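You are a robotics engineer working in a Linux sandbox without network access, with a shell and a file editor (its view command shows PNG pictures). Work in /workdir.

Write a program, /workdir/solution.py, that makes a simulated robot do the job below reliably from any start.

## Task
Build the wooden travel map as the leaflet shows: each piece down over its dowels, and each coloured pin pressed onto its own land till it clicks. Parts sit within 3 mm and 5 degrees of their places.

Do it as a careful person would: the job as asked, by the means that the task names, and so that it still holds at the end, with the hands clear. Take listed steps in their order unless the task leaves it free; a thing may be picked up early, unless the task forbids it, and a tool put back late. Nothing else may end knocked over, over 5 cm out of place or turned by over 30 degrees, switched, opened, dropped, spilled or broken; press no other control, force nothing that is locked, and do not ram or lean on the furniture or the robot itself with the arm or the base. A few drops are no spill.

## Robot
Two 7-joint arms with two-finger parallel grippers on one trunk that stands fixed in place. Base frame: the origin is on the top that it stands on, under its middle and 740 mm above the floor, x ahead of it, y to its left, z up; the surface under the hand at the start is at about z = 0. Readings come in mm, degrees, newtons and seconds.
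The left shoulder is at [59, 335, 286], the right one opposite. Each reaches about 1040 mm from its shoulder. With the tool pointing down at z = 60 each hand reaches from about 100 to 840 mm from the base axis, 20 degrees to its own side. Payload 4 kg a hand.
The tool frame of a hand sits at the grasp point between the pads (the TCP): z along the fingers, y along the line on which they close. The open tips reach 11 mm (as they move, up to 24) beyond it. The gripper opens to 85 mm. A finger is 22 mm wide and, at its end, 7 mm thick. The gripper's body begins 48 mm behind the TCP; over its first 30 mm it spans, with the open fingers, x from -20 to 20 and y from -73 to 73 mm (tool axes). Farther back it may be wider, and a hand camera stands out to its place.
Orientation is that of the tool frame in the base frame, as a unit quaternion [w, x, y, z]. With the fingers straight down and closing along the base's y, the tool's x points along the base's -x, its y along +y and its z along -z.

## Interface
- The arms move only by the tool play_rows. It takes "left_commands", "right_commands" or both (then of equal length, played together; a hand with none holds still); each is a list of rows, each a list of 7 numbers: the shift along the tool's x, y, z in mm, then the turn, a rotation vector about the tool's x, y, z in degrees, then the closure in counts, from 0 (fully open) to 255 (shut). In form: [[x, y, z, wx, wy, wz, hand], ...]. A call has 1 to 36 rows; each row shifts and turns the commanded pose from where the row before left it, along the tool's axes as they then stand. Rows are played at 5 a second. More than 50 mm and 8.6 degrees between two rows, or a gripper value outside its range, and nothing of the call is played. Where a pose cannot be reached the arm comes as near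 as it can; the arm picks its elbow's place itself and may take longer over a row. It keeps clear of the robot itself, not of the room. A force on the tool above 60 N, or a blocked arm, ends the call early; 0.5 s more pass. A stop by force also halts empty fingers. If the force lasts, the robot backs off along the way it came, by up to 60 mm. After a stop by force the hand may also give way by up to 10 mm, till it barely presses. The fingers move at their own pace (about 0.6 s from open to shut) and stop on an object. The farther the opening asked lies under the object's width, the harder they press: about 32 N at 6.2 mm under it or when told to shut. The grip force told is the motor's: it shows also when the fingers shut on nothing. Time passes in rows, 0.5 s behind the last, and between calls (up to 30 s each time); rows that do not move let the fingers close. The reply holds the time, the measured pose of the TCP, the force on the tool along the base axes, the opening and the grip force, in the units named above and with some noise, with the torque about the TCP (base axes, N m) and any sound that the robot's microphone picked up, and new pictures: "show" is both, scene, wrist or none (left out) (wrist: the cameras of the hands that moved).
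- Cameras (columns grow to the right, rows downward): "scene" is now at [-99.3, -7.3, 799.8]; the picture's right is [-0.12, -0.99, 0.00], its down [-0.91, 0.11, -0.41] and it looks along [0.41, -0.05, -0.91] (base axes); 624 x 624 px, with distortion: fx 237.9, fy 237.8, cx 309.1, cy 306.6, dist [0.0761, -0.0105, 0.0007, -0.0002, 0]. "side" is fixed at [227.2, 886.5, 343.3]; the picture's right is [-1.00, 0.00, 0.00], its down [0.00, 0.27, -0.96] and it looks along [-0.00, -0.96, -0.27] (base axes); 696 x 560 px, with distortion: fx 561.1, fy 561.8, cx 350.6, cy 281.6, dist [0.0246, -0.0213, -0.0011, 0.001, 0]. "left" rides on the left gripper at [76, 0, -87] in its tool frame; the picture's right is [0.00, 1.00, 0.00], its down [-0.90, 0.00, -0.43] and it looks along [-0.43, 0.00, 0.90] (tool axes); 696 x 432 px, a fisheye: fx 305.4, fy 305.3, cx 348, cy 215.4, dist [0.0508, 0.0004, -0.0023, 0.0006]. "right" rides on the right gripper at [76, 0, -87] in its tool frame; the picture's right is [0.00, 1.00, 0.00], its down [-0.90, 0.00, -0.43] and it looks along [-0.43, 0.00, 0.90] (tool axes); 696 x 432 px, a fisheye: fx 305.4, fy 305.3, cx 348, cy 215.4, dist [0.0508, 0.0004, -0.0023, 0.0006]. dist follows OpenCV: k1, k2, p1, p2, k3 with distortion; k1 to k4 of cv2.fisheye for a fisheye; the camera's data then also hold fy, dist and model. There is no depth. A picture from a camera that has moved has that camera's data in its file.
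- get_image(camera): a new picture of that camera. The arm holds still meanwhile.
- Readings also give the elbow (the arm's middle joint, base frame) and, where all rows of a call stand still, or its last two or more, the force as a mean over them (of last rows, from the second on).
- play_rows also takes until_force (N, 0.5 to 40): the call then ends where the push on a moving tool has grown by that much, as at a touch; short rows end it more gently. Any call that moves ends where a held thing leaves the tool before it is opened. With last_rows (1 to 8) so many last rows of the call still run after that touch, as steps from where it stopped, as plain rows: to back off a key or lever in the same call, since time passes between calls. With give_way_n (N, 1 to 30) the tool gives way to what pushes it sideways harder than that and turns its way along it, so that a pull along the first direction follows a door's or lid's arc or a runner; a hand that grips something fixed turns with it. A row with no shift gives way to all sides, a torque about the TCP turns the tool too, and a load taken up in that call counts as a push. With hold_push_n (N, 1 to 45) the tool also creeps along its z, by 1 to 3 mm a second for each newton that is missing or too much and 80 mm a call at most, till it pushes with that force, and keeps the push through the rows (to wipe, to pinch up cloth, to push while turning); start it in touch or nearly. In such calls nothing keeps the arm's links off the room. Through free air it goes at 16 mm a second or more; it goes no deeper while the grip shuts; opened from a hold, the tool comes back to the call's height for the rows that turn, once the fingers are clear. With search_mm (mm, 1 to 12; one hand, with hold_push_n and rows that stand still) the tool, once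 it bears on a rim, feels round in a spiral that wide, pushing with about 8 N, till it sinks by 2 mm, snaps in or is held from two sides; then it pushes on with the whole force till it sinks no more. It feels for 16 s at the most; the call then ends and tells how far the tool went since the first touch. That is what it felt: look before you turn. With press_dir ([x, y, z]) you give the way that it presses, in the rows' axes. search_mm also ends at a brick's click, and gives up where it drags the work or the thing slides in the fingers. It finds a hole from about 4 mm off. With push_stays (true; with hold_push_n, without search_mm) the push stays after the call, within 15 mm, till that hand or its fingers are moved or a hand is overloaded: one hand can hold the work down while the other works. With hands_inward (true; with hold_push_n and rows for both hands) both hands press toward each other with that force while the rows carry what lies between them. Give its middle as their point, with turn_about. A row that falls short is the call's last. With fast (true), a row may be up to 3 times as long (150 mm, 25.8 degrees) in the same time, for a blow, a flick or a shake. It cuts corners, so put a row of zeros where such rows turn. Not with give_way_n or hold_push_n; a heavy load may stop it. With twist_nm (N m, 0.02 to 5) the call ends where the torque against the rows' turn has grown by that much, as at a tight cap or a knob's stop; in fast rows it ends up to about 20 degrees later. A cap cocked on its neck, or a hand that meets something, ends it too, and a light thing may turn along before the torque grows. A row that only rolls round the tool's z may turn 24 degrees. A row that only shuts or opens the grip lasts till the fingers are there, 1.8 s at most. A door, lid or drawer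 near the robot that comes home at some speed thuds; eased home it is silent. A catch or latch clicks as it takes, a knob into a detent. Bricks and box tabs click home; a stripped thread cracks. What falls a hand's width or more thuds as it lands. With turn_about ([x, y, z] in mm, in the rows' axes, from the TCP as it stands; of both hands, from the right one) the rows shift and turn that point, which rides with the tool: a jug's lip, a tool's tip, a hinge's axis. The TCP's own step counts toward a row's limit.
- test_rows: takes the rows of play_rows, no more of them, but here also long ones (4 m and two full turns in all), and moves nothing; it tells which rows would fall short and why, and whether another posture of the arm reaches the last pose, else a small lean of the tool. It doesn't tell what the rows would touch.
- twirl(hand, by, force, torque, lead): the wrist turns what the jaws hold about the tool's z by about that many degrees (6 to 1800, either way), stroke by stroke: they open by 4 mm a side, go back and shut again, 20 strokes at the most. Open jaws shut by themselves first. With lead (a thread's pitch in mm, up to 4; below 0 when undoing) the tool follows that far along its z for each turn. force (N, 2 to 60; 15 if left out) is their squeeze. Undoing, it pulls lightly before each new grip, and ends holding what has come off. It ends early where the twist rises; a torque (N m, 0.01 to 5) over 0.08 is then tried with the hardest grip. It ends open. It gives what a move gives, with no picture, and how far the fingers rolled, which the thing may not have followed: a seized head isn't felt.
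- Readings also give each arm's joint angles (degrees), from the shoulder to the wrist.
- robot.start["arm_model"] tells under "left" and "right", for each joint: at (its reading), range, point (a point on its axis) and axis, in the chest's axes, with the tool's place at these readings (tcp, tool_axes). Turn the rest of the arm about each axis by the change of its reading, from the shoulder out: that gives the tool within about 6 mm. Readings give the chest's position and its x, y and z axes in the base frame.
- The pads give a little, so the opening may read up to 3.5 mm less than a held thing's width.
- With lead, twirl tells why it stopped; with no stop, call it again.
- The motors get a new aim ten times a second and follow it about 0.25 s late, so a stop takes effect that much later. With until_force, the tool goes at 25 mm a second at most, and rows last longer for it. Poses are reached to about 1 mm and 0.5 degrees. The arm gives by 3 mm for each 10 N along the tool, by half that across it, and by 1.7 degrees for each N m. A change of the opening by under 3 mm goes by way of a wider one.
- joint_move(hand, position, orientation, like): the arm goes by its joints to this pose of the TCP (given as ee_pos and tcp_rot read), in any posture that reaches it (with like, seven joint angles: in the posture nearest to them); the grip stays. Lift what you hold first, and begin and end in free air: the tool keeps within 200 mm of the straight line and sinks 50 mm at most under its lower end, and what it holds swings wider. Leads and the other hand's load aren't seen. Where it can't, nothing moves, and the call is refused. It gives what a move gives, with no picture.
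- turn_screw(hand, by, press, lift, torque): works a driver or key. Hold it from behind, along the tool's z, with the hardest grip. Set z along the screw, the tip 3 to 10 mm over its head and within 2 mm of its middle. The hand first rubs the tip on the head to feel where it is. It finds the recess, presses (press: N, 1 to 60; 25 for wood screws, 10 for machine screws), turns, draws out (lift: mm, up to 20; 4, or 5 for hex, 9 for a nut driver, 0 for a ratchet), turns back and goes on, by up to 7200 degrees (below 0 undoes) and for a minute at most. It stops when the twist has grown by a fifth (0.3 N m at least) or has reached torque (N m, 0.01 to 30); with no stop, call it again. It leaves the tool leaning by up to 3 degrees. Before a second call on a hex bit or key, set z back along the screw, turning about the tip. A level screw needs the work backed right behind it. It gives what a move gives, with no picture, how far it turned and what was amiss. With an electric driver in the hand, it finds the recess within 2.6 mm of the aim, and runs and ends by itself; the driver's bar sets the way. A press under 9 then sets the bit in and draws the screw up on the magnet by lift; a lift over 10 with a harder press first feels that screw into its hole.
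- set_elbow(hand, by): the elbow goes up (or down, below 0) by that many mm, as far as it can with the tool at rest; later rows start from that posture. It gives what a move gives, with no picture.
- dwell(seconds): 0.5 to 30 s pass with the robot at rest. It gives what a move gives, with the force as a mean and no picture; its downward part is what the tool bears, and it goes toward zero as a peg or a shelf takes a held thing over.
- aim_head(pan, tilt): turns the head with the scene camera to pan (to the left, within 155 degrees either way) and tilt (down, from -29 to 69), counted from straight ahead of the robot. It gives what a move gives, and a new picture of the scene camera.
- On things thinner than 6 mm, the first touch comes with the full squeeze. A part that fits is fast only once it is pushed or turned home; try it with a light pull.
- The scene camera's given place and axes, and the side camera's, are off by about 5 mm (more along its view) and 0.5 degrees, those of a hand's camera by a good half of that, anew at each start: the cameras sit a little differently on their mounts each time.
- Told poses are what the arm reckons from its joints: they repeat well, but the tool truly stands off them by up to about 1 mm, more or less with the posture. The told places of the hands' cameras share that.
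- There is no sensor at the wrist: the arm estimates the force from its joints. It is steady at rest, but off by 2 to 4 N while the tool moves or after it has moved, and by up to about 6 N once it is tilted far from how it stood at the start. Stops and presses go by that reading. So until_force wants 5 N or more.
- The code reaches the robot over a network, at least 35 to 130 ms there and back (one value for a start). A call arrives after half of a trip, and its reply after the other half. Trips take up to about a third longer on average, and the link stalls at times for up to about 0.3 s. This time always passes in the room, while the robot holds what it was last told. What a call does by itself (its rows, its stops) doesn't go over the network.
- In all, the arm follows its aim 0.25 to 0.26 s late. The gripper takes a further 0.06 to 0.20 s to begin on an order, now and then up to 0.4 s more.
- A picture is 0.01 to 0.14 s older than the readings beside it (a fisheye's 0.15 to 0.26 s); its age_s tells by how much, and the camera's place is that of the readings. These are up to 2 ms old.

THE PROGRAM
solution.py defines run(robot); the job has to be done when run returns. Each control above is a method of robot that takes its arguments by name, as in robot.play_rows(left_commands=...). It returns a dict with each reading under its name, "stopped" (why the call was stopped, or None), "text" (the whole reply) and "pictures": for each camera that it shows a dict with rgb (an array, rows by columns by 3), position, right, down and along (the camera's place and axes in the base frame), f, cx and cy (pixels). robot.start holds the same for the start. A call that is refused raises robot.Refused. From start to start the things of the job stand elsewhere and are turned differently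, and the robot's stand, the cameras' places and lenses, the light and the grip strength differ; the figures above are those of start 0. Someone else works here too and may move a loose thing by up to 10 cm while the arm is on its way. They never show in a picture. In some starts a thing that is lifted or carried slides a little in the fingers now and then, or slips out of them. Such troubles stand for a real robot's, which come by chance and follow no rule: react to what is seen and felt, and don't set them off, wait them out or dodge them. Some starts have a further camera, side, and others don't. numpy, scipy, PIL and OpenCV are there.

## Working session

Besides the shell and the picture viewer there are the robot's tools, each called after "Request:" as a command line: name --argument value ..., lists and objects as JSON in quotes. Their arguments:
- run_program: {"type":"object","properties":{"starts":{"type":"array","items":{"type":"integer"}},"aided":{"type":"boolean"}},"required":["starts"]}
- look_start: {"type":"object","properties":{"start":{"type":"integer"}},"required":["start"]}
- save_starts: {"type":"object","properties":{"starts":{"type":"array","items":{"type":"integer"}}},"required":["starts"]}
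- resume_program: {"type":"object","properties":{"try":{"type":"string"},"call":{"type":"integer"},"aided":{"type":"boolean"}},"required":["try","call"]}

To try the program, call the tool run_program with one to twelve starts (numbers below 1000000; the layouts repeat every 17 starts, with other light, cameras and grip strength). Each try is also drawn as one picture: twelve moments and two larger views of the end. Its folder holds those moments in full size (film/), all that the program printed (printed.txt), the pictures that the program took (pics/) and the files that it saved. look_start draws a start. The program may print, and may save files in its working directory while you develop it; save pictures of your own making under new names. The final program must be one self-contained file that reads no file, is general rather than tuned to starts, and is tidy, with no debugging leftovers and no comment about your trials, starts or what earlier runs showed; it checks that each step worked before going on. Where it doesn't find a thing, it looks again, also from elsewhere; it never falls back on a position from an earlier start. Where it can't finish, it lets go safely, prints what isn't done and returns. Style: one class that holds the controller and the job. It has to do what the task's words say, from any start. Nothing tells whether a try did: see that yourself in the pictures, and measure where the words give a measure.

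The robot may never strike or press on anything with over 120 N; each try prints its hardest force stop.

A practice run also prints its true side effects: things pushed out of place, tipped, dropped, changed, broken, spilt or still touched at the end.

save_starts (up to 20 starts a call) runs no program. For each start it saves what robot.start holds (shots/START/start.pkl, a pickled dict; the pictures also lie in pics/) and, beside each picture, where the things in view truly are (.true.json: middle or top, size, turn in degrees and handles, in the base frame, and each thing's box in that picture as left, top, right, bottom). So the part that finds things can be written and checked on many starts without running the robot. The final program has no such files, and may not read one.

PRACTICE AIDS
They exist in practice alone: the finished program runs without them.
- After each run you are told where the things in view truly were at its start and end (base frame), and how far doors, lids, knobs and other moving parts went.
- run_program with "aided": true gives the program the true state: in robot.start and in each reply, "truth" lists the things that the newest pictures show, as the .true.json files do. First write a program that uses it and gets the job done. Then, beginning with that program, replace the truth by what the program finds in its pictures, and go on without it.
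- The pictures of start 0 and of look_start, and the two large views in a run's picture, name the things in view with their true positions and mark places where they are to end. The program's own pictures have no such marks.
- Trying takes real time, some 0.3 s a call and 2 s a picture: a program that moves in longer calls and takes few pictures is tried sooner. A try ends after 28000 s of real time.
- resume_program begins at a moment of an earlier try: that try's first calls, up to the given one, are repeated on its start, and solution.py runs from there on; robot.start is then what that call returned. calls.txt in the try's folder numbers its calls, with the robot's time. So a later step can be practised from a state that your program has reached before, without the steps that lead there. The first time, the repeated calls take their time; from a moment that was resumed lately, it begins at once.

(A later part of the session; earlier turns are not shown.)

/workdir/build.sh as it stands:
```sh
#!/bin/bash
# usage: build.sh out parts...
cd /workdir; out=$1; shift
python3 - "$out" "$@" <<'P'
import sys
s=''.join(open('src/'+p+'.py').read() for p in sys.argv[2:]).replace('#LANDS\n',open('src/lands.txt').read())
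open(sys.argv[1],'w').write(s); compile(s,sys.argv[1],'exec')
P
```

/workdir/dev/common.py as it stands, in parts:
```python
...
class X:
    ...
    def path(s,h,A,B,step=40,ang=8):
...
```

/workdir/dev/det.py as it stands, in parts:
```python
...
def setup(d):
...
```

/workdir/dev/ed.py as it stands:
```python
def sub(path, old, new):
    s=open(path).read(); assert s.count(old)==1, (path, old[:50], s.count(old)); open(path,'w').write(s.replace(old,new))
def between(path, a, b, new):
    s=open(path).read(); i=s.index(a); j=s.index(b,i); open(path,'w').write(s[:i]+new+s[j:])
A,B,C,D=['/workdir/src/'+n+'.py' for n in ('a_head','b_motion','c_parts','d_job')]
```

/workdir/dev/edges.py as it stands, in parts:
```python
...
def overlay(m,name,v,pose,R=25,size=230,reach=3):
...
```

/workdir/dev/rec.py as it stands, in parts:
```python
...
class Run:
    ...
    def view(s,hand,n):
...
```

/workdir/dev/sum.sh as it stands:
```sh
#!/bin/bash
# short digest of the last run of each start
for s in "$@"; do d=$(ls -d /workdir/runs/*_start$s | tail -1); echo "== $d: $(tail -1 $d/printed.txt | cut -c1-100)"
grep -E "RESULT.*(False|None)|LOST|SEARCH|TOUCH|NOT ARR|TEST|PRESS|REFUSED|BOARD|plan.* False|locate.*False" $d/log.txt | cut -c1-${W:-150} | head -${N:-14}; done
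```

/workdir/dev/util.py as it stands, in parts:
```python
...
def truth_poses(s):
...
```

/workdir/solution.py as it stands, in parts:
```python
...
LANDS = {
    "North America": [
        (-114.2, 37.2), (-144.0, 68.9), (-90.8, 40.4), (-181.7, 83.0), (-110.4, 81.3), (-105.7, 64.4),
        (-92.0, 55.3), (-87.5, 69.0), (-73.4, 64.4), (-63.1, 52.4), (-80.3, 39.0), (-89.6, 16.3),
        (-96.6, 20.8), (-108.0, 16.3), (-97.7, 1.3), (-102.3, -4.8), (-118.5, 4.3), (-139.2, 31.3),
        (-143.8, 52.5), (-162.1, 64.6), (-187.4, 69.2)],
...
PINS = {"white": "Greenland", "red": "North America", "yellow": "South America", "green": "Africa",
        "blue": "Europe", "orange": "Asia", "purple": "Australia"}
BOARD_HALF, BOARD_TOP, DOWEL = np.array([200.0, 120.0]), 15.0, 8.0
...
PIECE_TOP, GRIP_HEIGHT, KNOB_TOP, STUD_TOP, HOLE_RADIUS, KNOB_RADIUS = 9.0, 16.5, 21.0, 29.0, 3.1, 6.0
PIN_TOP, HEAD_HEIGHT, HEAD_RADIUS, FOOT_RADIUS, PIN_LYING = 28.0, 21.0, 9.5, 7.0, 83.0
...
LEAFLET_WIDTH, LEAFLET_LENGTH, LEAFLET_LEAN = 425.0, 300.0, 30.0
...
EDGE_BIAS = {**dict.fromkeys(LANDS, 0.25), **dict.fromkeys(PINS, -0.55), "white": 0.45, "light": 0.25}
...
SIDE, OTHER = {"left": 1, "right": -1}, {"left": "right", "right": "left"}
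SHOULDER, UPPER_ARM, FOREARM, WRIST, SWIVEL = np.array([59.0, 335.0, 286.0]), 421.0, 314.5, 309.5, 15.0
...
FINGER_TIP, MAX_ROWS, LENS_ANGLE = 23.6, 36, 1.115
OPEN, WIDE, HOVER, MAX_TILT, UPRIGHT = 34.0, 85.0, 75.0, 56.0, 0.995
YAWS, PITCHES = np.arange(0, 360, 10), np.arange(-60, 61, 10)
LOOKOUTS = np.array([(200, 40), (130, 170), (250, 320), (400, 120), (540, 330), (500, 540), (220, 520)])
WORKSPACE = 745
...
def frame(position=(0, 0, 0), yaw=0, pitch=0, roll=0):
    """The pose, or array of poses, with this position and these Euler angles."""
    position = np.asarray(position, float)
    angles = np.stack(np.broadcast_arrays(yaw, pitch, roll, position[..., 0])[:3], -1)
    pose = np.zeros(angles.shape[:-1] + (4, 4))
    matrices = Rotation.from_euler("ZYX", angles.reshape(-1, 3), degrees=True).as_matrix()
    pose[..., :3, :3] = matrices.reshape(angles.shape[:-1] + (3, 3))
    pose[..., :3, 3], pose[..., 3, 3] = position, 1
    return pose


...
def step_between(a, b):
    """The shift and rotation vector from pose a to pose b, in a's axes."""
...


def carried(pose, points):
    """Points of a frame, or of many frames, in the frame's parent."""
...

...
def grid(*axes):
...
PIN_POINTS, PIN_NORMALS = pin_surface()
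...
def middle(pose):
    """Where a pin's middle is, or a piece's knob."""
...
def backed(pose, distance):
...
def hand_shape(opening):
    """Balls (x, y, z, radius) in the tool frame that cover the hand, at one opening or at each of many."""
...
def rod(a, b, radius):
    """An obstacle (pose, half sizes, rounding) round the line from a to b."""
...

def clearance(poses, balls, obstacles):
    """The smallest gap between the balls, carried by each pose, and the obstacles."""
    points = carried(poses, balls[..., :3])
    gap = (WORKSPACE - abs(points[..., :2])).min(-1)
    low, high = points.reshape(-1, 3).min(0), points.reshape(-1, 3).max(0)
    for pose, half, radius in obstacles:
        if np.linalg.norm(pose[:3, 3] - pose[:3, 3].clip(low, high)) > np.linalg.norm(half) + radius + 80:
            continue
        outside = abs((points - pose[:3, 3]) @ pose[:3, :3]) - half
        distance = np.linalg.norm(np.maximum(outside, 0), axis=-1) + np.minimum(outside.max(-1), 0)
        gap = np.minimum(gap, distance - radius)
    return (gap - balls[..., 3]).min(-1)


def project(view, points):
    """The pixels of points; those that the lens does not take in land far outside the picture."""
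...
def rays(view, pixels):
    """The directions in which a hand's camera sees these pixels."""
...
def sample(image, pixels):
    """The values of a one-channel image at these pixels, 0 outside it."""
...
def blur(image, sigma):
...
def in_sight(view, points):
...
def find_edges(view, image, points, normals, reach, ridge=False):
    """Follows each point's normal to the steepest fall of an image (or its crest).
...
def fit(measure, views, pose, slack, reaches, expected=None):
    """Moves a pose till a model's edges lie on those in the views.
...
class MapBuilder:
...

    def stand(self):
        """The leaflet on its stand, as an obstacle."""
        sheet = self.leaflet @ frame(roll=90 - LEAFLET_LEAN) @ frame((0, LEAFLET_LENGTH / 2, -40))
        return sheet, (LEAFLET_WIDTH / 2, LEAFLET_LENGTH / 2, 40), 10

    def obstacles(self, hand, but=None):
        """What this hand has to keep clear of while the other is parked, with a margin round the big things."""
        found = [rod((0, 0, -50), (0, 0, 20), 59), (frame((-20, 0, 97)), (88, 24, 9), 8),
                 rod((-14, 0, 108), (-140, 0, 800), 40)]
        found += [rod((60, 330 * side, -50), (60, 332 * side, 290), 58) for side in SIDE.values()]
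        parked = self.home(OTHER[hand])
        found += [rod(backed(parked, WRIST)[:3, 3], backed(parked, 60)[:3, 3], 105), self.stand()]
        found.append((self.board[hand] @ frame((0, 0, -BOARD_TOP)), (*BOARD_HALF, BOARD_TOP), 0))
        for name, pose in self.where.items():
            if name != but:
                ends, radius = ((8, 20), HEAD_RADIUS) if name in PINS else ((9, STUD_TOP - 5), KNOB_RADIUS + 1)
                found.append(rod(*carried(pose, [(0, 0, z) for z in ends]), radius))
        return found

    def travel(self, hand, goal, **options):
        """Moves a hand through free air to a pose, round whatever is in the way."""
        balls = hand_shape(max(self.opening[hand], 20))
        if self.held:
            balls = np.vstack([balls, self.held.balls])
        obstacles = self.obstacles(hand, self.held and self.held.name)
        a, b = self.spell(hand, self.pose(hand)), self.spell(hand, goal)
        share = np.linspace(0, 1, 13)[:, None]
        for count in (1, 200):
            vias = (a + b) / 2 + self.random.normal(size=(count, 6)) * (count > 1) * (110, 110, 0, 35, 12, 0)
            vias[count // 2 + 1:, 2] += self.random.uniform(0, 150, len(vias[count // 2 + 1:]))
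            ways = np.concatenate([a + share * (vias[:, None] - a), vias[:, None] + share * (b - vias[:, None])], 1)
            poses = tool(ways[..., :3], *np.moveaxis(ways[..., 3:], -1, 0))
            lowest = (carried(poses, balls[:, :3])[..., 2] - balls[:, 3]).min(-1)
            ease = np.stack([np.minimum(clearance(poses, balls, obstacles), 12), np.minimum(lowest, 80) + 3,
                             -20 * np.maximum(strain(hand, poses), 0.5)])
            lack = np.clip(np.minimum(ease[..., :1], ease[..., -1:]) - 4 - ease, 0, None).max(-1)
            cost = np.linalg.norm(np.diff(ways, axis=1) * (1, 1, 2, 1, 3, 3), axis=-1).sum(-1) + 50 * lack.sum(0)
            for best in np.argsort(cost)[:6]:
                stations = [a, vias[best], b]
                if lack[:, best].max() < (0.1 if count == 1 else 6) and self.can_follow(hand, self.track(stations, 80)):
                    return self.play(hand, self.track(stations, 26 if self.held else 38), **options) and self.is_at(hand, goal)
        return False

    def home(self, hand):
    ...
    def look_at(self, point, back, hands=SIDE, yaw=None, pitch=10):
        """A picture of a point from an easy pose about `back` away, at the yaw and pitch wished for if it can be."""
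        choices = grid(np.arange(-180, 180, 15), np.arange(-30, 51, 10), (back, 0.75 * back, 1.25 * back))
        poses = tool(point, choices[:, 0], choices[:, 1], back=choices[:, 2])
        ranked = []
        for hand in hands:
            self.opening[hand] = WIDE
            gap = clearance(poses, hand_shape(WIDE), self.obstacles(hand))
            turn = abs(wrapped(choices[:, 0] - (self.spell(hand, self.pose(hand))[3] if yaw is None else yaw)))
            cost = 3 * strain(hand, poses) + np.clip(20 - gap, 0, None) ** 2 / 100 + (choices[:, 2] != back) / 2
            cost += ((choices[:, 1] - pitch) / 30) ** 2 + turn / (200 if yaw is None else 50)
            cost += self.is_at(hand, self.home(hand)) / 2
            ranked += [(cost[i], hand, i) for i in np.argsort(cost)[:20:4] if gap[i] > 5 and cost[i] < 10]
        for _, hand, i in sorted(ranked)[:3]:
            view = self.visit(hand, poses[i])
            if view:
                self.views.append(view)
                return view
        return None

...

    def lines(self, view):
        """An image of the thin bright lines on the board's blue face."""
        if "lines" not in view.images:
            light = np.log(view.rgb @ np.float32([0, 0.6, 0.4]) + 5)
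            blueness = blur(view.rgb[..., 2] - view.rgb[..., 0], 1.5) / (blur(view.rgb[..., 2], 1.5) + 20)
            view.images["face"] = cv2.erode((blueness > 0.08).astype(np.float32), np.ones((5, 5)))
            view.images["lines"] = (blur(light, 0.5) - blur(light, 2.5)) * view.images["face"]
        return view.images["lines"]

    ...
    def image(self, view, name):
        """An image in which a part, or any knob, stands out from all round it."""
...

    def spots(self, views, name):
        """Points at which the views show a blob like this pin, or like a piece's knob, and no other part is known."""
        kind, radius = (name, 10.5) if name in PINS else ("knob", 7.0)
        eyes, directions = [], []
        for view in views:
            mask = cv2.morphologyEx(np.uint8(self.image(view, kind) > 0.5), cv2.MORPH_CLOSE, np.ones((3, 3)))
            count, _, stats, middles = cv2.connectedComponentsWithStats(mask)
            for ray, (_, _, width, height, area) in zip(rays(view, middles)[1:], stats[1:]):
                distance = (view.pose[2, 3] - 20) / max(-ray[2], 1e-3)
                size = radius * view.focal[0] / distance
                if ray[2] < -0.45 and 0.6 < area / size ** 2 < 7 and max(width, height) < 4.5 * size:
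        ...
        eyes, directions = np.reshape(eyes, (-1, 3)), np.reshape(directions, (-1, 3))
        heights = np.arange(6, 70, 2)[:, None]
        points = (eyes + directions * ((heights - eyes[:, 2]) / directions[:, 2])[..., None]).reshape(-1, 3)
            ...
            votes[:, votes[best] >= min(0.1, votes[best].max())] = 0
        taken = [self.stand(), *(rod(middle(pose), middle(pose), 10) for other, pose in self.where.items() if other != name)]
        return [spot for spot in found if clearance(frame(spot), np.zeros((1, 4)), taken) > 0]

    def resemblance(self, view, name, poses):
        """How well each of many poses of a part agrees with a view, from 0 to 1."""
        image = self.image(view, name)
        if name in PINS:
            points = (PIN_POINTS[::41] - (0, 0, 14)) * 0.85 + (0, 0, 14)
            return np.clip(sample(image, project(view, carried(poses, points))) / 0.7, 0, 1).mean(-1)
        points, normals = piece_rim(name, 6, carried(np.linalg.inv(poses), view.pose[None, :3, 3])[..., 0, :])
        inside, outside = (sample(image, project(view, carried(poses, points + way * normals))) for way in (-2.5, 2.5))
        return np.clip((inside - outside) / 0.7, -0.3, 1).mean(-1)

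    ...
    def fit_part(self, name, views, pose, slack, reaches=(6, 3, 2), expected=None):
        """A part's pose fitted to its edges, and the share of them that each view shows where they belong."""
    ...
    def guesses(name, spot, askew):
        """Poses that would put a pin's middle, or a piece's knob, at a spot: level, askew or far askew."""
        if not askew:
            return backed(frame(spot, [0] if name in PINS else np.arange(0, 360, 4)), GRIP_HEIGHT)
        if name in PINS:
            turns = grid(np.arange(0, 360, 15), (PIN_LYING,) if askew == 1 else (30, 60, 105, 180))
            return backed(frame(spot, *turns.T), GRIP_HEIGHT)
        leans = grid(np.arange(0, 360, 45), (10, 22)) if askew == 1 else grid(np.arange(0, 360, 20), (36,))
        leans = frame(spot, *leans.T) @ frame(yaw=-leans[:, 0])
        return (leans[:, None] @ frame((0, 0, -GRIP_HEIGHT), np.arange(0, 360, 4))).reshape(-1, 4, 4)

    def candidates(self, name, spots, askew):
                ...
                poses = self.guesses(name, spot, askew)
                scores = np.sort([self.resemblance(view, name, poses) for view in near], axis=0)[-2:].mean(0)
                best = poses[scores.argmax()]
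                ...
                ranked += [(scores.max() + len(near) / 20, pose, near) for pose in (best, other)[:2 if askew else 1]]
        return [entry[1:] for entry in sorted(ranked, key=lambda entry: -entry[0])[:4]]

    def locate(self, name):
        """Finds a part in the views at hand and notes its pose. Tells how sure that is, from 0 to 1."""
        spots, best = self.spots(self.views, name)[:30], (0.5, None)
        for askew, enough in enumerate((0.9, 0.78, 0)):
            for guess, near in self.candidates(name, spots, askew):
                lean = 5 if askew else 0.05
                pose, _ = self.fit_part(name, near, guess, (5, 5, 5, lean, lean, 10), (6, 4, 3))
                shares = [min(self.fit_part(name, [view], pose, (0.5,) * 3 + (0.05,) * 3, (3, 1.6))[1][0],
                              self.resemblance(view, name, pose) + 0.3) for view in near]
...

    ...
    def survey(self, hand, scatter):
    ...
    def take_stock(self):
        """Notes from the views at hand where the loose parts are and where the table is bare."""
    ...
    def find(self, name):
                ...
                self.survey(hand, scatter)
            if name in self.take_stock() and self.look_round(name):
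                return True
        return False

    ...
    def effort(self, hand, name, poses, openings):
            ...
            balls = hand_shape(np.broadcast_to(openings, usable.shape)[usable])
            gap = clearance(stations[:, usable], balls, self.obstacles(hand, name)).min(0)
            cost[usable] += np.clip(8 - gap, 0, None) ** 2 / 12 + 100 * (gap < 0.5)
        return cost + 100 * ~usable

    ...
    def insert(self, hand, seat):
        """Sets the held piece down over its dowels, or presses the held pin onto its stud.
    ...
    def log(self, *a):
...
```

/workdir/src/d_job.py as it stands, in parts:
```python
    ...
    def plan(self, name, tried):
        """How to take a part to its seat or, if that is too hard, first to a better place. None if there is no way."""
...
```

View /workdir/tmp/m.png

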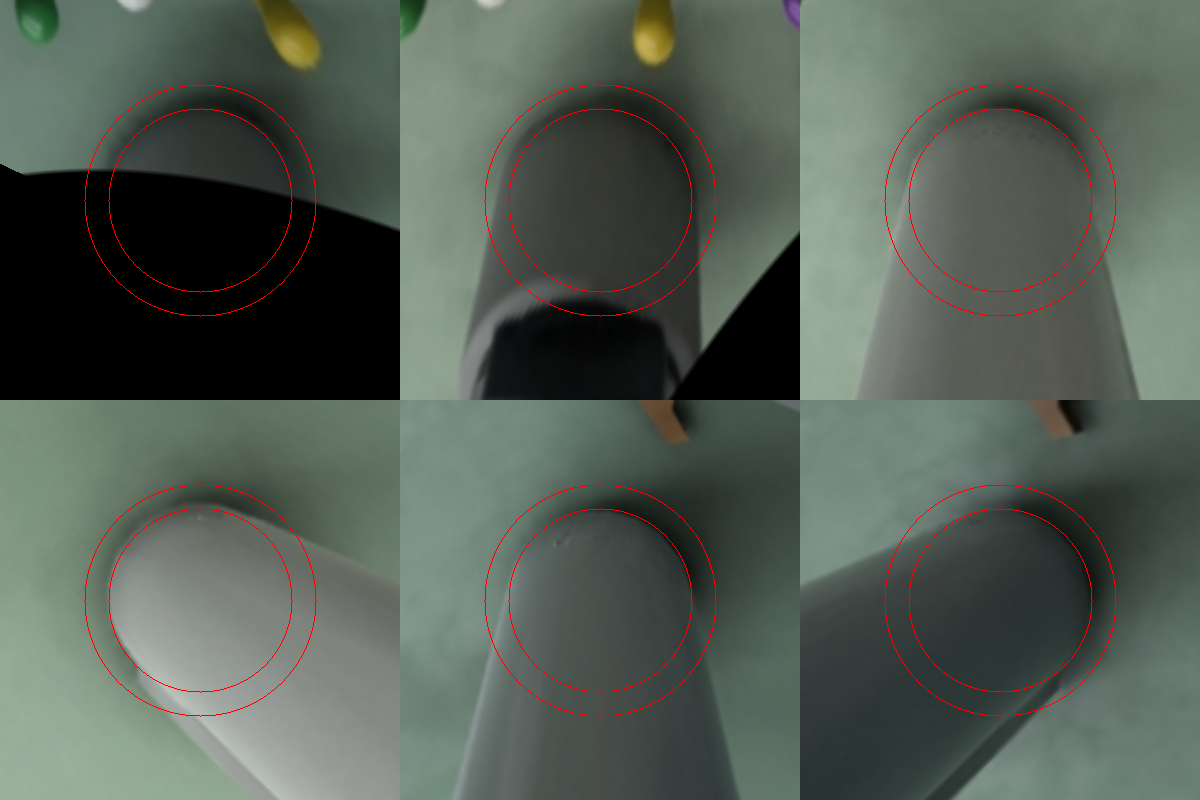

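```bash
cd /workdir/dev && python3 - <<'E'
from ed import *
between(B,"    def obstacles(self, hand, but=None):","    def travel(",'''    def fixtures(self, hand):
        """The robot, with its other arm parked, and the leaflet: as obstacles, each with a margin."""
        found = [rod((0, 0, -50), (0, 0, 20), 59), (frame((-20, 0, 97)), (88, 24, 9), 8),
                 rod((-14, 0, 108), (-140, 0, 800), 40)]
        found += [rod((60, 330 * side, -50), (60, 332 * side, 290), 58) for side in SIDE.values()]
        parked = self.home(OTHER[hand])
        return found + [rod(backed(parked, WRIST)[:3, 3], backed(parked, 60)[:3, 3], 105), self.stand()]

    def kit(self, hand, but=None):
        """The board, the pins and the pieces' knobs, as obstacles."""
        found = [(self.board[hand] @ frame((0, 0, -BOARD_TOP)), (*BOARD_HALF, BOARD_TOP), 0)]
        for name, pose in self.where.items():
            if name != but:
                ends, radius = ((8, 20), HEAD_RADIUS) if name in PINS else ((9, STUD_TOP - 5), KNOB_RADIUS + 1)
                found.append(rod(*carried(pose, [(0, 0, z) for z in ends]), radius))
        return found

''')
sub(B,"(LEAFLET_WIDTH / 2, LEAFLET_LENGTH / 2, 40), 10","(LEAFLET_WIDTH / 2, LEAFLET_LENGTH / 2, 40), MARGIN")
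sub(B,"obstacles = self.obstacles(hand, self.held and self.held.name)","obstacles = self.fixtures(hand) + self.kit(hand, self.held and self.held.name)")
sub(B,"hand_shape(WIDE), self.obstacles(hand))","hand_shape(WIDE), self.fixtures(hand) + self.kit(hand))")
sub(A,"OPEN, WIDE, HOVER, MAX_TILT, UPRIGHT = 34.0, 85.0, 75.0, 56.0, 0.995","OPEN, WIDE, HOVER, MARGIN, MAX_TILT, UPRIGHT = 34.0, 85.0, 75.0, 10.0, 56.0, 0.995")
sub(D,'''            gap = clearance(stations[:, usable], balls, self.obstacles(hand, name)).min(0)
            cost[usable] += np.clip(8 - gap, 0, None) ** 2 / 12 + 100 * (gap < 0.5)
''','''            big, small = (clearance(stations[:, usable], balls, obstacles).min(0)
                          for obstacles in (self.fixtures(hand), self.kit(hand, name)))
            cost[usable] += np.clip(8 - np.minimum(big, small), 0, 8) ** 2 / 12 + np.clip(-big, 0, None) / 2
            cost[usable] += 100 * (np.minimum(big + MARGIN, small) < 0.5)
''')
between(C,"    def spots(self, views, name):","        heights = np.arange(6, 70, 2)",'''    def blobs(self, view, name):
        """The directions in which a view shows a blob like this pin's head, or like a piece's knob."""
        kind, radius = (name, HEAD_RADIUS) if name in PINS else ("knob", KNOB_RADIUS)
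        mask = cv2.morphologyEx(np.uint8(self.image(view, kind) > 0.5), cv2.MORPH_CLOSE, np.ones((5, 5)))
        inner = cv2.distanceTransform(mask, cv2.DIST_L2, 5)
        smooth = blur(inner, 1.5)
        rows, columns = np.nonzero((inner > 2) & (smooth == cv2.dilate(smooth, np.ones((15, 15)))))
        if not len(rows):
            return np.zeros((0, 3))
        eye, directions = view.pose[:3, 3], rays(view, np.c_[columns, rows])
        down = np.maximum(-directions[:, 2], 1e-3)
        size = inner[rows, columns] * (eye[2] - 20) / down / view.focal[0] / radius
        on_the_way = frame(eye + directions * ((eye[2] - np.arange(12, eye[2], 25)[:, None]) / down)[..., None])
        on_leaflet = clearance(on_the_way, np.zeros((1, 4)), [self.stand()], np.inf).min(0) < -MARGIN
        return directions[(down > 0.45) & (size > 0.55) & (size < 1.5) & ~on_leaflet]

    def spots(self, name):
        """Points at which the views at hand agree on such a blob and no other part is known, the best first."""
        blobs = [(view.pose[:3, 3], direction) for view in self.views for direction in self.blobs(view, name)]
        eyes, directions = np.moveaxis(np.reshape(blobs, (-1, 2, 3)), 1, 0)
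''')
sub(C,"taken = [self.stand(), *(rod(middle(pose), middle(pose), 10) for other, pose in self.where.items() if other != name)]\n        return [spot for spot in found if clearance(frame(spot), np.zeros((1, 4)), taken) > 0]",
"taken = [middle(pose) for other, pose in self.where.items() if other != name]\n        return [spot for spot in found if all(np.linalg.norm(spot - place) > 10 for place in taken)]")
sub(C,"self.spots(self.views, name)[:30]","self.spots(name)[:30]")
sub(C,"""        if not askew:
            return backed(frame(spot, [0] if name in PINS else np.arange(0, 360, 4)), GRIP_HEIGHT)
        if name in PINS:
            turns = grid(np.arange(0, 360, 15), (PIN_LYING,) if askew == 1 else (30, 60, 105, 180))
            return backed(frame(spot, *turns.T), GRIP_HEIGHT)
        leans = grid(np.arange(0, 360, 45), (10, 22)) if askew == 1 else grid(np.arange(0, 360, 20), (36,))
""","""        if name in PINS:
            turns = grid(np.arange(0, 360, 10) if askew else [0], [[0], [PIN_LYING], [30, 60, 105, 180]][askew])
            return backed(frame(spot, *turns.T), HEAD_HEIGHT)
        leans = grid(np.arange(0, 360, [360, 45, 20][askew]), [[0], [10, 22], [36]][askew])
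""")
sub(C,"a pin's middle, or a piece's knob, at a spot","a pin's head, or a piece's knob, at a spot")
sub(A,'''def clearance(poses, balls, obstacles):
    """The smallest gap between the balls, carried by each pose, and the obstacles."""
    points = carried(poses, balls[..., :3])
    gap = (WORKSPACE - abs(points[..., :2])).min(-1)
''','''def clearance(poses, balls, obstacles, bounds=WORKSPACE):
    """The smallest gap between the balls, carried by each pose, and the obstacles or the bounds."""
    points = carried(poses, balls[..., :3])
    gap = (bounds - abs(points[..., :2])).min(-1)
''')
sub(B,"    def lines(self, view):",'''    def fit_leaflet(self):
        """Sets the leaflet's foot on the paper's edge, as the views at hand show it."""
        foot = grid(np.arange(-190, 191, 4), [0], [0])

        def measure(view, pose, reach):
            seen = foot[in_sight(view, carried(pose, foot))]
            normals = np.tile(-pose[:3, 1], (len(seen), 1))
            pixels, across, strength = find_edges(view, self.image(view, "white"), carried(pose, seen), normals, reach)
            return seen, pixels - across * EDGE_BIAS["white"], across, strength > 0.1

        pose, counts = fit(measure, self.views, self.leaflet, (0.01, 6, 0.01, 0.01, 0.01, 1.5), (10, 5, 3))
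        self.log("leaflet", step_between(self.leaflet, pose), counts.sum(0))
        if counts[:, 0].sum() > 0.5 * counts[:, 1].sum():
            self.leaflet = pose

    def lines(self, view):''')
sub(D,"        self.take_stock()\n        return True","        self.fit_leaflet()\n        self.take_stock()\n        return True")
E
cd ..; ./build.sh solution.py a_head b_motion c_parts d_job t_dev
cat > dev/det2.py <<'E'
import sys; sys.path.insert(0,'/workdir/dev')
from rec import *
import det
def load(d):
    if os.path.exists(d+'/survey.pkl'):
        m,S=det.setup(d); m.views=S['views']; return m
    R=Run(d); m=R.m; t=min(f['time'] for f in R.follows)-1
    m.views=[R.view(*k) for k,r in R.views.items() if r['time']<t]; m.where={}; return m
if __name__=='__main__':
  for d in sys.argv[1:]:
    s=int(d.split('start')[1]); m=load(d); T=truth_poses(s); L=[]; m.log=lambda *a:L.append(a); t=time.time()
    m.fit_leaflet(); print(d,len(m.views),L[-1][1][[1,5]],L[-1][2],end=' ')
    for n in [*LANDS,*PINS]:
        L.clear(); ok=m.locate(n)
        if ok:
            e=step_between(T[n],m.where[n]); 
            if T[n][2,2]<.5: e=np.r_[carried(m.where[n],[(0,0,14)])[0]-carried(T[n],[(0,0,14)])[0],m.where[n][:3,2]]
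            if L[-1][2]<.8 or abs(e[:3]).max()>2.8: print('\n  %-14s'%n,round(L[-1][2],2),e.round(1),[(int(a[2]),round(np.sort(a[3])[-3:].mean(),2).item()) for a in L[:-1]][:4],end='')
        else: print('\n  ',n,'MISSING',T[n][:3,3].round(),end='')
    print('\n  %.0f s'%(time.time()-t))
E
python3 dev/det2.py runs/00[67]_* > tmp/e.txt 2>&1 & python3 dev/det2.py runs/011_*; wait; cat tmp/e.txt
```

```text
runs/011_start21 26 [4.3  0.16] [943 992] 
  6 s
runs/011_start23 26 [2.86 0.04] [917 918] 
  Greenland      0.8 [-0.1 -0.7  1.   0.   0.  -0.2] [(0, 0.97), (0, 0.3), (0, 0.38), (0, 0.36)]
  8 s
runs/011_start27 26 [2.23 0.2 ] [965 987] 
  South America  0.63 [ 0.8 -0.8  0.8  0.   0.  -0.1] [(0, 1.0), (0, 0.17), (0, 0.16), (0, 0.11)]
  10 s
runs/006_start12 24 [ 3.73 -0.55] [663 681] 
  compass rose   0.78 [-0.8 -0.1  0.7  0.   0.  -0.2] [(0, 0.94), (0, 0.08), (0, 0.09), (0, 0.07)]
  7 s
runs/007_start23 24 [ 1.88 -0.04] [654 686] 
  5 s
runs/007_start26 24 [12.92 -0.82] [607 638] 
  7 s
runs/007_start27 24 [-3.82  0.05] [689 696] 
  5 s
runs/007_start28 24 [-12.18  -0.27] [678 678] 
  7 s
```

```bash
cd /workdir && cat > tmp/f.py <<'E'
import sys; sys.path.insert(0,'/workdir/dev')
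from det2 import *
m0=load('/workdir/runs/011_start23'); m0.fit_leaflet()
P=pickle.load(open('/workdir/runs/011_start23/record.pkl','rb')); P['leaflet']=m0.leaflet; pickle.dump(P,open('/workdir/runs/011_start23/record.pkl','wb'))
R=Run('/workdir/runs/012_start23'); m=R.m; m.leaflet=m0.leaflet; m.log=lambda *a:print(*[np.round(x,2) if isinstance(x,(float,np.ndarray)) else x for x in a])
for t0,t1 in ((402,415),(415,457)):
    m.views=[R.view(*k) for k,r in R.views.items() if t0<r['time']<t1]
    m.locate('white')
    t=time.time(); pl=m.plan('white',[]); print(time.time()-t, pl and pl.grasp[2,1])
E
python3 tmp/f.py | cut -c1-160
```

```text
  try white 0 [0.58 0.35 0.49] [558.86  58.16   3.71] 1.0
  try white 0 [0.32] [ -8.78 -44.38  -5.99] 1.0
  try white 0 [0.39] [577.46 -43.3    2.36] 1.0
  try white 0 [0.3  0.34 0.24] [581.09 186.68 -18.71] 1.0
  try white 1 [0.58 0.46 0.53] [571.9   42.56   9.09] 0.14
  try white 1 [0.37 0.25 0.44] [573.5   70.78   8.18] 0.25
  try white 1 [0.4] [568.75 -60.15  20.19] 0.11
  try white 1 [0.39] [570.29 -21.37  13.45] 0.06
  try white 2 [0.67 0.53 0.53] [569.77  56.85 -10.4 ] 0.9
  try white 2 [0.91 0.7  0.51] [558.82  42.88   5.55] 0.65
  try white 2 [0.34] [575.26 -38.62  36.45] -0.99
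  try white 2 [0.34] [564.33 -58.27  27.72] -0.28
locate white 0.65 [558.82  42.88   5.55]
plan white right 11.76 True 24.99 [ 552.73   58.19   33.53 -118.25  -14.04   23.  ] [ 453.76  111.75   65.19 -162.39   29.98    0.19]
12.0423424243927 1.3877787807814457e-17
  try white 0 [0.14 0.14 0.34 0.35] [38.32 23.98  4.56] 1.0
  try white 0 [0.42 0.32 0.38 0.46] [20.47 40.64 39.64] 1.0
  try white 0 [0.   0.   0.27] [542.14 732.59 -11.39] 1.0
  try white 0 [0.08 0.32 0.33 0.29] [ 16.56 -40.91  33.75] 1.0
  try white 1 [0.18 0.51 0.29 0.33] [26.27  8.85 14.7 ] -0.03
  try white 1 [0.17 0.3  0.27 0.3 ] [20.   37.22 17.68] -0.12
  try white 1 [0.34 0.28 0.25 0.57] [33.03 39.34 47.36] 0.51
  try white 1 [0.49 0.1  0.44 0.64] [-1.3  39.65 56.54] 0.02
  try white 2 [0.21 0.24 0.39 0.28] [25.57 27.38 -6.42] 0.92
  try white 2 [0.19 0.2  0.25 0.4 ] [41.89  8.37  1.16] 0.52
  try white 2 [0.55 0.12 0.51 0.47] [-0.89 40.51 52.94] 0.23
  try white 2 [0.38 0.25 0.47 0.37] [32.41 38.84 44.82] 0.68
locate white 0.5 False
plan white right 11.76 True 24.99 [ 552.73   58.19   33.53 -118.25  -14.04   23.  ] [ 453.76  111.75   65.19 -162.39   29.98    0.19]
10.960026741027832 1.3877787807814457e-17
```

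```bash
cd /workdir/dev && python3 - <<'E'
from ed import *
sub(C,'''        on_leaflet = clearance(on_the_way, np.zeros((1, 4)), [self.stand()], np.inf).min(0) < -MARGIN
        return directions[(down > 0.45) & (size > 0.55) & (size < 1.5) & ~on_leaflet]''','''        free = clearance(on_the_way, np.zeros((1, 4)), self.fixtures(view.hand), np.inf).min(0) > -MARGIN
        return directions[(down > 0.45) & (size > 0.55) & (size < 1.5) & free]''')
sub(C,'''            points = (PIN_POINTS[::41] - (0, 0, 14)) * 0.85 + (0, 0, 14)
            return np.clip(sample(image, project(view, carried(poses, points))) / 0.7, 0, 1).mean(-1)
''','''            points = carried(poses, (PIN_POINTS[::41] - (0, 0, 14)) * 0.85 + (0, 0, 14))
            # White paper behind it says nothing for a white pin.
            most = 1 - 0.5 * self.before_leaflet(view, points) if name == "white" else 1
            return np.clip(sample(image, project(view, points)) / 0.7, 0, most).mean(-1)
''')
sub(B,'''    def stand(self):
        """The leaflet on its stand, as an obstacle."""
        sheet = self.leaflet @ frame(roll=90 - LEAFLET_LEAN) @ frame((0, LEAFLET_LENGTH / 2, -40))
        return sheet, (LEAFLET_WIDTH / 2, LEAFLET_LENGTH / 2, 40), MARGIN
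''','''    def sheet(self):
        """The pose of the middle of the leaflet's face."""
        return self.leaflet @ frame(roll=90 - LEAFLET_LEAN) @ frame((0, LEAFLET_LENGTH / 2, 0))
''')
sub(B,'''        parked = self.home(OTHER[hand])
        return found + [rod(backed(parked, WRIST)[:3, 3], backed(parked, 60)[:3, 3], 105), self.stand()]''','''        parked = self.home(OTHER[hand])
        found.append(rod(backed(parked, WRIST)[:3, 3], backed(parked, 60)[:3, 3], 105))
        return found + [(backed(self.sheet(), 40), (LEAFLET_WIDTH / 2, LEAFLET_LENGTH / 2, 40), MARGIN)]''')
sub(B,"    def lines(self, view):",'''    def before_leaflet(self, view, points):
        """Which points have the leaflet behind them in a view."""
        local = np.linalg.inv(self.sheet())
        eye, points = carried(local, [view.pose[:3, 3]])[0], carried(local, points)
        hits = eye + (points - eye) * eye[2] / np.maximum(eye[2] - points[..., 2:], 1e-3)
        return (abs(hits[..., :2]) < (LEAFLET_WIDTH / 2, LEAFLET_LENGTH / 2)).all(-1)

    def lines(self, view):''')
sub(C,"enumerate((0.9, 0.78, 0))","enumerate((0.9, 0.85, 0))")
sub(C,"[30, 60, 105, 180]][askew]","[30, 55, 75, 100, 180]][askew]")
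sub(C,'''                lean = 5 if askew else 0.05
                pose, _ = self.fit_part(name, near, guess, (5, 5, 5, lean, lean, 10), (6, 4, 3))
''','''                turns = ((0.05, 0.05, 10), (10, 0.2, 0.05) if name in PINS else (5, 5, 10), (5, 5, 10))[askew]
                pose, _ = self.fit_part(name, near, guess, (5, 5, 5, *turns), (6, 4, 3))
''')
E
cd ..; ./build.sh solution.py a_head b_motion c_parts d_job t_dev
cat > tmp/f.py <<'E'
import sys; sys.path.insert(0,'/workdir/dev')
from det2 import *
R=Run('/workdir/runs/012_start23'); m=R.m; m.leaflet=Run('/workdir/runs/011_start23').m.leaflet; m.log=lambda *a:print(*[np.round(x,2) if isinstance(x,(float,np.ndarray)) else x for x in a])
for t0,t1 in ((415,457),(402,415)):
    m.views=[R.view(*k) for k,r in R.views.items() if t0<r['time']<t1]
    m.locate('white')
t=time.time(); pl=m.plan('white',[]); print(time.time()-t, pl and pl.grasp[2,1], carried(m.where['white'],[(0,0,14)]))
sheet([overlay(m,'white',v,m.where['white'],R=35,size=300)[0][0] for v in m.views],3)
E
python3 tmp/f.py | cut -c1-160
```

```text
  try white 0 [0.   0.   0.27] [542.14 732.59 -11.39] 1.0
  try white 0 [0.2] [ 155.16 -628.18   -6.72] 1.0
  try white 0 [0.44 0.02 0.27 0.6 ] [-91.08  17.62   2.27] 1.0
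  try white 0 [0.   0.   0.   0.26] [  53.6  -177.29   -7.7 ] 1.0
  try white 1 [0.   0.09 0.24] [541.87 714.86  14.44] 0.12
  try white 1 [0.   0.16 0.32] [565.96 731.52  15.52] 0.12
  try white 1 [0.16] [ 132.6  -630.62   -8.22] 0.12
  try white 1 [0.27] [ 169.1  -628.71   -8.98] 0.12
  try white 2 [0.41 0.23 0.43] [543.5  696.81   3.45] 0.45
  try white 2 [0.   0.18 0.26] [558.06 732.02  -3.21] 0.86
  try white 2 [0.3] [ 133.57 -627.14   -2.38] 0.54
  try white 2 [0.15] [ 153.4  -626.31   36.13] -0.99
locate white 0.5 False
  try white 0 [0.58 0.35 0.49] [558.86  58.16   3.71] 1.0
  try white 0 [0.15 0.28 0.16] [580.9  168.01 -19.83] 1.0
  try white 0 [0.3  0.34 0.24] [581.09 186.68 -18.71] 1.0
  try white 0 [0.39] [577.46 -43.3    2.36] 1.0
  try white 1 [0.6  0.47 0.53] [572.62  42.85   8.27] 0.12
  try white 1 [0.35 0.17 0.43] [572.44  71.36  10.87] 0.12
  try white 1 [0.37] [41.61  0.86  5.49] 0.09
  try white 1 [0.28] [ 40.83 -33.79  11.72] 0.12
  try white 2 [0.91 0.7  0.51] [558.82  42.88   5.55] 0.65
  try white 2 [0.73 0.4  0.52] [561.2   61.1    5.93] 0.97
  try white 2 [0.27] [ 35.29 -10.16  22.05] -0.24
  try white 2 [0.23] [ 55.81 -17.82  37.12] -0.99
locate white 0.65 [558.82  42.88   5.55]
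plan white right 11.76 True 24.99 [ 552.73   58.19   33.53 -118.25  -14.04   23.  ] [ 453.76  111.75   65.19 -162.39   29.98    0.19]
12.677339792251587 1.3877787807814457e-17 [[559.14  53.49  14.68]]
```

View /workdir/tmp/m.png

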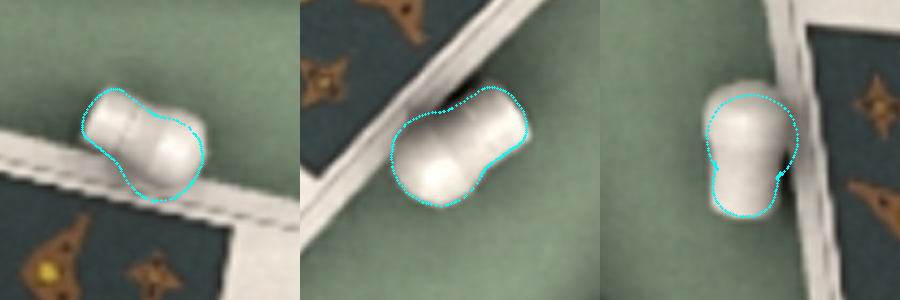

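```bash
cd /workdir/dev && python3 - <<'E'
from ed import *
sub(C,'''            turns = grid(np.arange(0, 360, 10) if askew else [0], [[0], [PIN_LYING], [30, 55, 75, 100, 180]][askew])
            return backed(frame(spot, *turns.T), HEAD_HEIGHT)
''','''            turns = grid(np.arange(0, 360, 15) if askew else [0], [[0], [PIN_LYING], [30, 55, 75, 100, 180]][askew])
            heads = spot + grid((0, -3, 3), (0, -3, 3), (0, -5, 5, -10, -15))
            return backed(frame(heads[:, None], *turns.T), HEAD_HEIGHT).reshape(-1, 4, 4)
''')
sub(C,"a pin's head, or a piece's knob, at a spot","a pin's head, or a piece's knob, about at a spot")
between(C,"                scores = np.sort([self.resemblance","        return [entry[1:]",'''                scores = np.array([self.resemblance(view, name, poses) for view in near])
                best = scores.sum(0).argmax()
                # A lying pin looks much the same from either end.
                other = (scores.sum(0) * ((poses[:, :3, :3] * poses[best, :3, :3]).sum((1, 2)) < 0)).argmax()
                rank = np.sort(scores[:, best])[-2:].mean() + len(near) / 20
                ranked += [(rank, poses[i], near) for i in (best, other)[:2 if askew else 1]]
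''')
sub(A,"(400, 120), (540, 330),","(370, 120), (520, 50), (540, 330),")
sub(A,'''    position = np.asarray(position, float)
    angles''','''    position = np.asarray(position, float)
    angles''')
E
cd ..; ./build.sh solution.py a_head b_motion c_parts d_job t_dev; python3 tmp/f.py | tail -12| cut -c1-160; python3 dev/det2.py runs/00[67]_* > tmp/e.txt 2>&1 & python3 dev/det2.py runs/011_*; wait; cat tmp/e.txt
```

```text
locate white 0.51 [-93.58  17.99   3.58]
  try white 0 [0.62 0.39 0.23] [559.78  58.12  -0.43] 1.0
  try white 0 [0.26] [ 49.39 -17.4    7.15] 1.0
  try white 0 [0.34] [578.48 -44.02   2.03] 1.0
  try white 0 [0.15 0.35 0.2 ] [578.94 163.08 -16.04] 1.0
  try white 1 [0.93 0.89 0.88] [558.08  40.15   8.17] 0.11
  try white 1 [0.52 0.22 0.35] [575.84  63.13  -3.69] 0.12
  try white 1 [0.16] [33.93 -7.97 13.22] 0.12
  try white 1 [0.37] [65.94 -1.43 18.92] 0.11
locate white 0.87 [558.08  40.15   8.17]
plan white left 17.14 False 44.2 [555.26  53.48  26.13  -0.     0.    -0.  ] [ 230.6  -179.55   25.02   42.6    -0.08    0.53]
11.702280759811401 0.982026978652223 [[560.2   53.89   9.74]]
runs/011_start21 26 [4.3  0.16] [943 992] 
  6 s
runs/011_start23 26 [0. 0.] [917 918] 
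  Greenland      0.8 [-0.1 -0.7  1.   0.   0.  -0.2] [(0, 0.97), (0, 0.3), (0, 0.36), (0, 0.36)]
  9 s
runs/011_start27 26 [2.23 0.2 ] [965 987] 
  South America  0.63 [ 0.8 -0.8  0.8  0.   0.  -0.1] [(0, 1.0), (0, 0.18), (0, 0.18), (0, 0.13)]
  17 s
runs/006_start12 24 [ 3.73 -0.55] [663 681] 
  compass rose   0.78 [-0.8 -0.1  0.7  0.   0.  -0.2] [(0, 0.94), (0, 0.08), (0, 0.06), (0, 0.07)]
  7 s
runs/007_start23 24 [ 1.88 -0.04] [654 686] 
  5 s
runs/007_start26 24 [12.92 -0.82] [607 638] 
  9 s
runs/007_start27 24 [-3.82  0.05] [689 696] 
  15 s
runs/007_start28 24 [-12.18  -0.27] [678 678] 
  7 s
```

View /workdir/tmp/m.png

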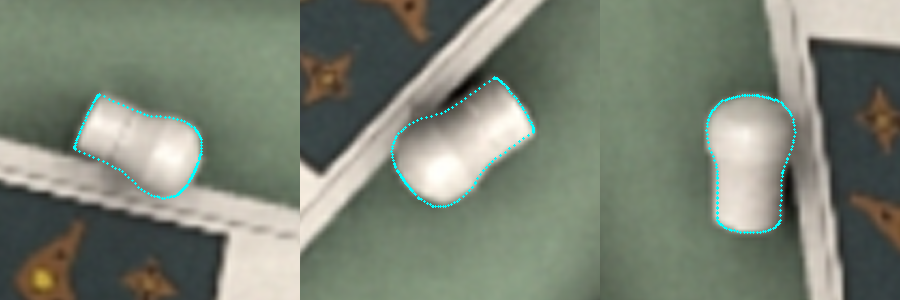

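```bash
cd /workdir && ./build.sh solution.py a_head b_motion c_parts d_job t_drop
```

```text
(no output)
```

Request:
resume_program --try "011_start23" --call 207

```text
start 23: the program ran to its end; ended at 1063 s after 310 calls; force stops 0; side effects: none; picture: runs/013_start23/film.png
truly, at the start (base frame, mm): map board middle [390.0, 60.0, 12.0], turned -82.0 degrees; north america piece middle [32.0, -148.0, 15.0], turned -32.0 degrees; south america piece middle [244.0, -243.0, 15.0], turned -143.0 degrees; greenland piece middle [479.0, -388.0, 15.0], turned -152.0 degrees; europe piece middle [117.0, 235.0, 15.0], turned -80.0 degrees; africa piece middle [221.0, 456.0, 15.0], turned -1.0 degrees; asia piece middle [453.0, 363.0, 15.0], turned -19.0 degrees; australia piece middle [237.0, -373.0, 15.0], turned -95.0 degrees; compass rose middle [612.0, -204.0, 11.0], turned -77.0 degrees; red map pin middle [14.0, 239.0, 14.0], turned 28.0 degrees; yellow map pin middle [144.0, 64.0, 14.0], turned 74.0 degrees; white map pin middle [145.0, -32.0, 14.0], turned 115.0 degrees; blue map pin middle [192.0, 294.0, 14.0], turned -8.0 degrees; green map pin middle [78.0, 101.0, 14.0], turned 136.0 degrees; orange map pin middle [302.0, 322.0, 14.0], turned -154.0 degrees; purple map pin middle [144.0, 9.0, 14.0], turned 111.0 degrees
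truly, at the end (base frame, mm): map board middle [390.0, 60.0, 12.0], turned -82.0 degrees; north america piece middle [411.0, 188.0, 30.0], turned -82.0 degrees; south america piece middle [325.0, 115.0, 30.0], turned -82.0 degrees; greenland piece middle [466.0, 117.0, 30.0], turned -82.0 degrees; europe piece middle [450.0, 40.0, 30.0], turned -83.0 degrees; africa piece middle [369.0, 35.0, 30.0], turned -82.0 degrees; asia piece middle [443.0, -48.0, 30.0], turned -82.0 degrees; australia piece middle [350.0, -102.0, 30.0], turned -82.0 degrees; compass rose middle [318.0, 196.0, 26.0], turned -83.0 degrees; red map pin middle [412.0, 177.0, 50.0], turned 75.0 degrees; yellow map pin middle [340.0, 113.0, 50.0], turned 55.0 degrees; white map pin middle [466.0, 115.0, 50.0], turned -67.0 degrees; blue map pin middle [452.0, 33.0, 50.0], turned -2.0 degrees; green map pin middle [384.0, 30.0, 50.0], turned 103.0 degrees; orange map pin middle [448.0, -46.0, 50.0], turned -148.0 degrees; purple map pin middle [350.0, -102.0, 50.0], turned 107.0 degrees
The map is built.
```

```bash
cd /workdir; d=$(ls -d runs/*_start23 | tail -1); grep -E "DROP|RESULT|plan|TOUCH|NOT ARR|REFUSED|DOUBT|SEARCH|PRESS|locate.*False" $d/log.txt | cut -c1-118 | head -60
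```

```text
  372 plan white left 0.06 True 33.98 [145.72 -32.07  33.27 107.24   0.     0.  ] [467.38 114.44  69.57 107.56   0.11 
  399 DROP white [480.48  69.59  75.  ]
  402 RESULT white False 401.6
  414 plan white right 11.78 False 43.77 [ 460.     79.12   40.77 -120.      0.      0.  ] [ 459.16 -189.39   26.1  -2
  458 RESULT white True 457.9
  458 plan white left 4.26 True 33.99 [ 466.53 -173.37   27.65   44.14   43.      0.  ] [456.84 102.91  68.17  47.64 -
  488 RESULT white True 488.0
  488 plan red right 0.84 True 33.98 [  7.32 237.01  32.55  17.95 -10.     0.  ] [404.61 177.23  67.84   7.55 -10.01  
  511 DROP red [ 365.15 -138.44   75.  ]
  514 RESULT red False 513.9
  538 plan red right 9.36 True 33.99 [ 437.2  -194.97   27.24 -208.07  -32.99    0.  ] [427.54 163.4   65.48 -42.6   4
  568 SEARCH [ 0.46 -0.37 -0.22] ['the right tool went since the first touch: [0.7, -0.6, -8.5]', 'heard: snap', 'stop
  572 RESULT red True 571.7
  572 plan yellow right 0.02 True 33.99 [144.07  63.94  33.04 -65.86   0.     0.  ] [339.89 114.13  69.01 -62.48  -0.1
  585 DROP yellow [384.65 -84.19  75.  ]
  588 RESULT yellow False 588.5
  624 plan yellow left 11.31 False 33.99 [ 70.46 -55.09  27.64 133.   -30.33   0.  ] [ 231.22 -154.02   27.3    -6.34 
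  665 RESULT yellow True 664.6
  665 plan yellow right 4.75 True 33.99 [ 248.91 -156.36   26.26 -186.6   -43.17    0.  ] [349.41 101.74  67.62 -52.55
  702 RESULT yellow True 701.9
  702 plan green right 0.02 True 33.99 [  78.81  101.12   32.74 -145.53    0.      0.  ] [ 383.15   30.56   69.27 -142
  719 DROP green [431.4  269.07  75.  ]
  722 RESULT green False 722.2
  741 plan green left 8.62 False 43.77 [453.18 297.11  26.66 110.     0.     0.  ] [ 330.57 -194.85   25.1   128.62   
  780 RESULT green True 779.6
  780 plan green left 4.37 True 33.99 [ 347.46 -189.38   27.57   39.21   42.87   -0.  ] [373.22  18.56  68.27  47.64 -
  806 RESULT green True 805.9
  806 plan blue right 0.01 True 33.99 [ 192.45  294.22   33.36 -141.27    0.      0.  ] [ 452.46   34.4    69.3  -142.
  829 DROP blue [458.2 141.9  75. ]
  833 RESULT blue False 832.8
  872 plan blue right 0.02 True 33.99 [458.08 141.73  49.63 -75.57   0.     0.  ] [452.46  34.4   69.3  -72.48  -0.17 
  895 RESULT blue True 895.2
  895 plan orange right 0.24 True 33.99 [302.3  320.92  32.76 -68.43  10.    -0.  ] [449.15 -46.6   69.56 -72.48   9.8
  910 DROP orange [289.65  66.26  75.  ]
  913 RESULT orange False 913.4
  934 plan orange right 0.01 True 33.99 [ 294.16   65.06   48.49 -155.45    0.      0.  ] [ 448.85  -45.65   69.53 -15
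  965 RESULT orange True 964.7
  965 plan purple left 0.23 True 33.98 [143.86   7.79  32.86 110.18 -10.     0.  ] [ 351.1  -103.23   69.9   107.56   
  986 DROP purple [309.76 176.96  75.  ]
  989 RESULT purple False 989.2
 1006 plan purple right 0.01 True 33.98 [311.86 176.37  56.13 -89.97   0.     0.  ] [ 350.11 -101.78   69.64  -92.48  
 1030 RESULT purple True 1030.1
 1040 DOUBT purple
```

```bash
cd /workdir && ./build.sh solution.py a_head b_motion c_parts d_job t_dev; sed -i 's/|BOARD|/|BOARD|DOUBT|/' dev/sum.sh
```

```text
(no output)
```

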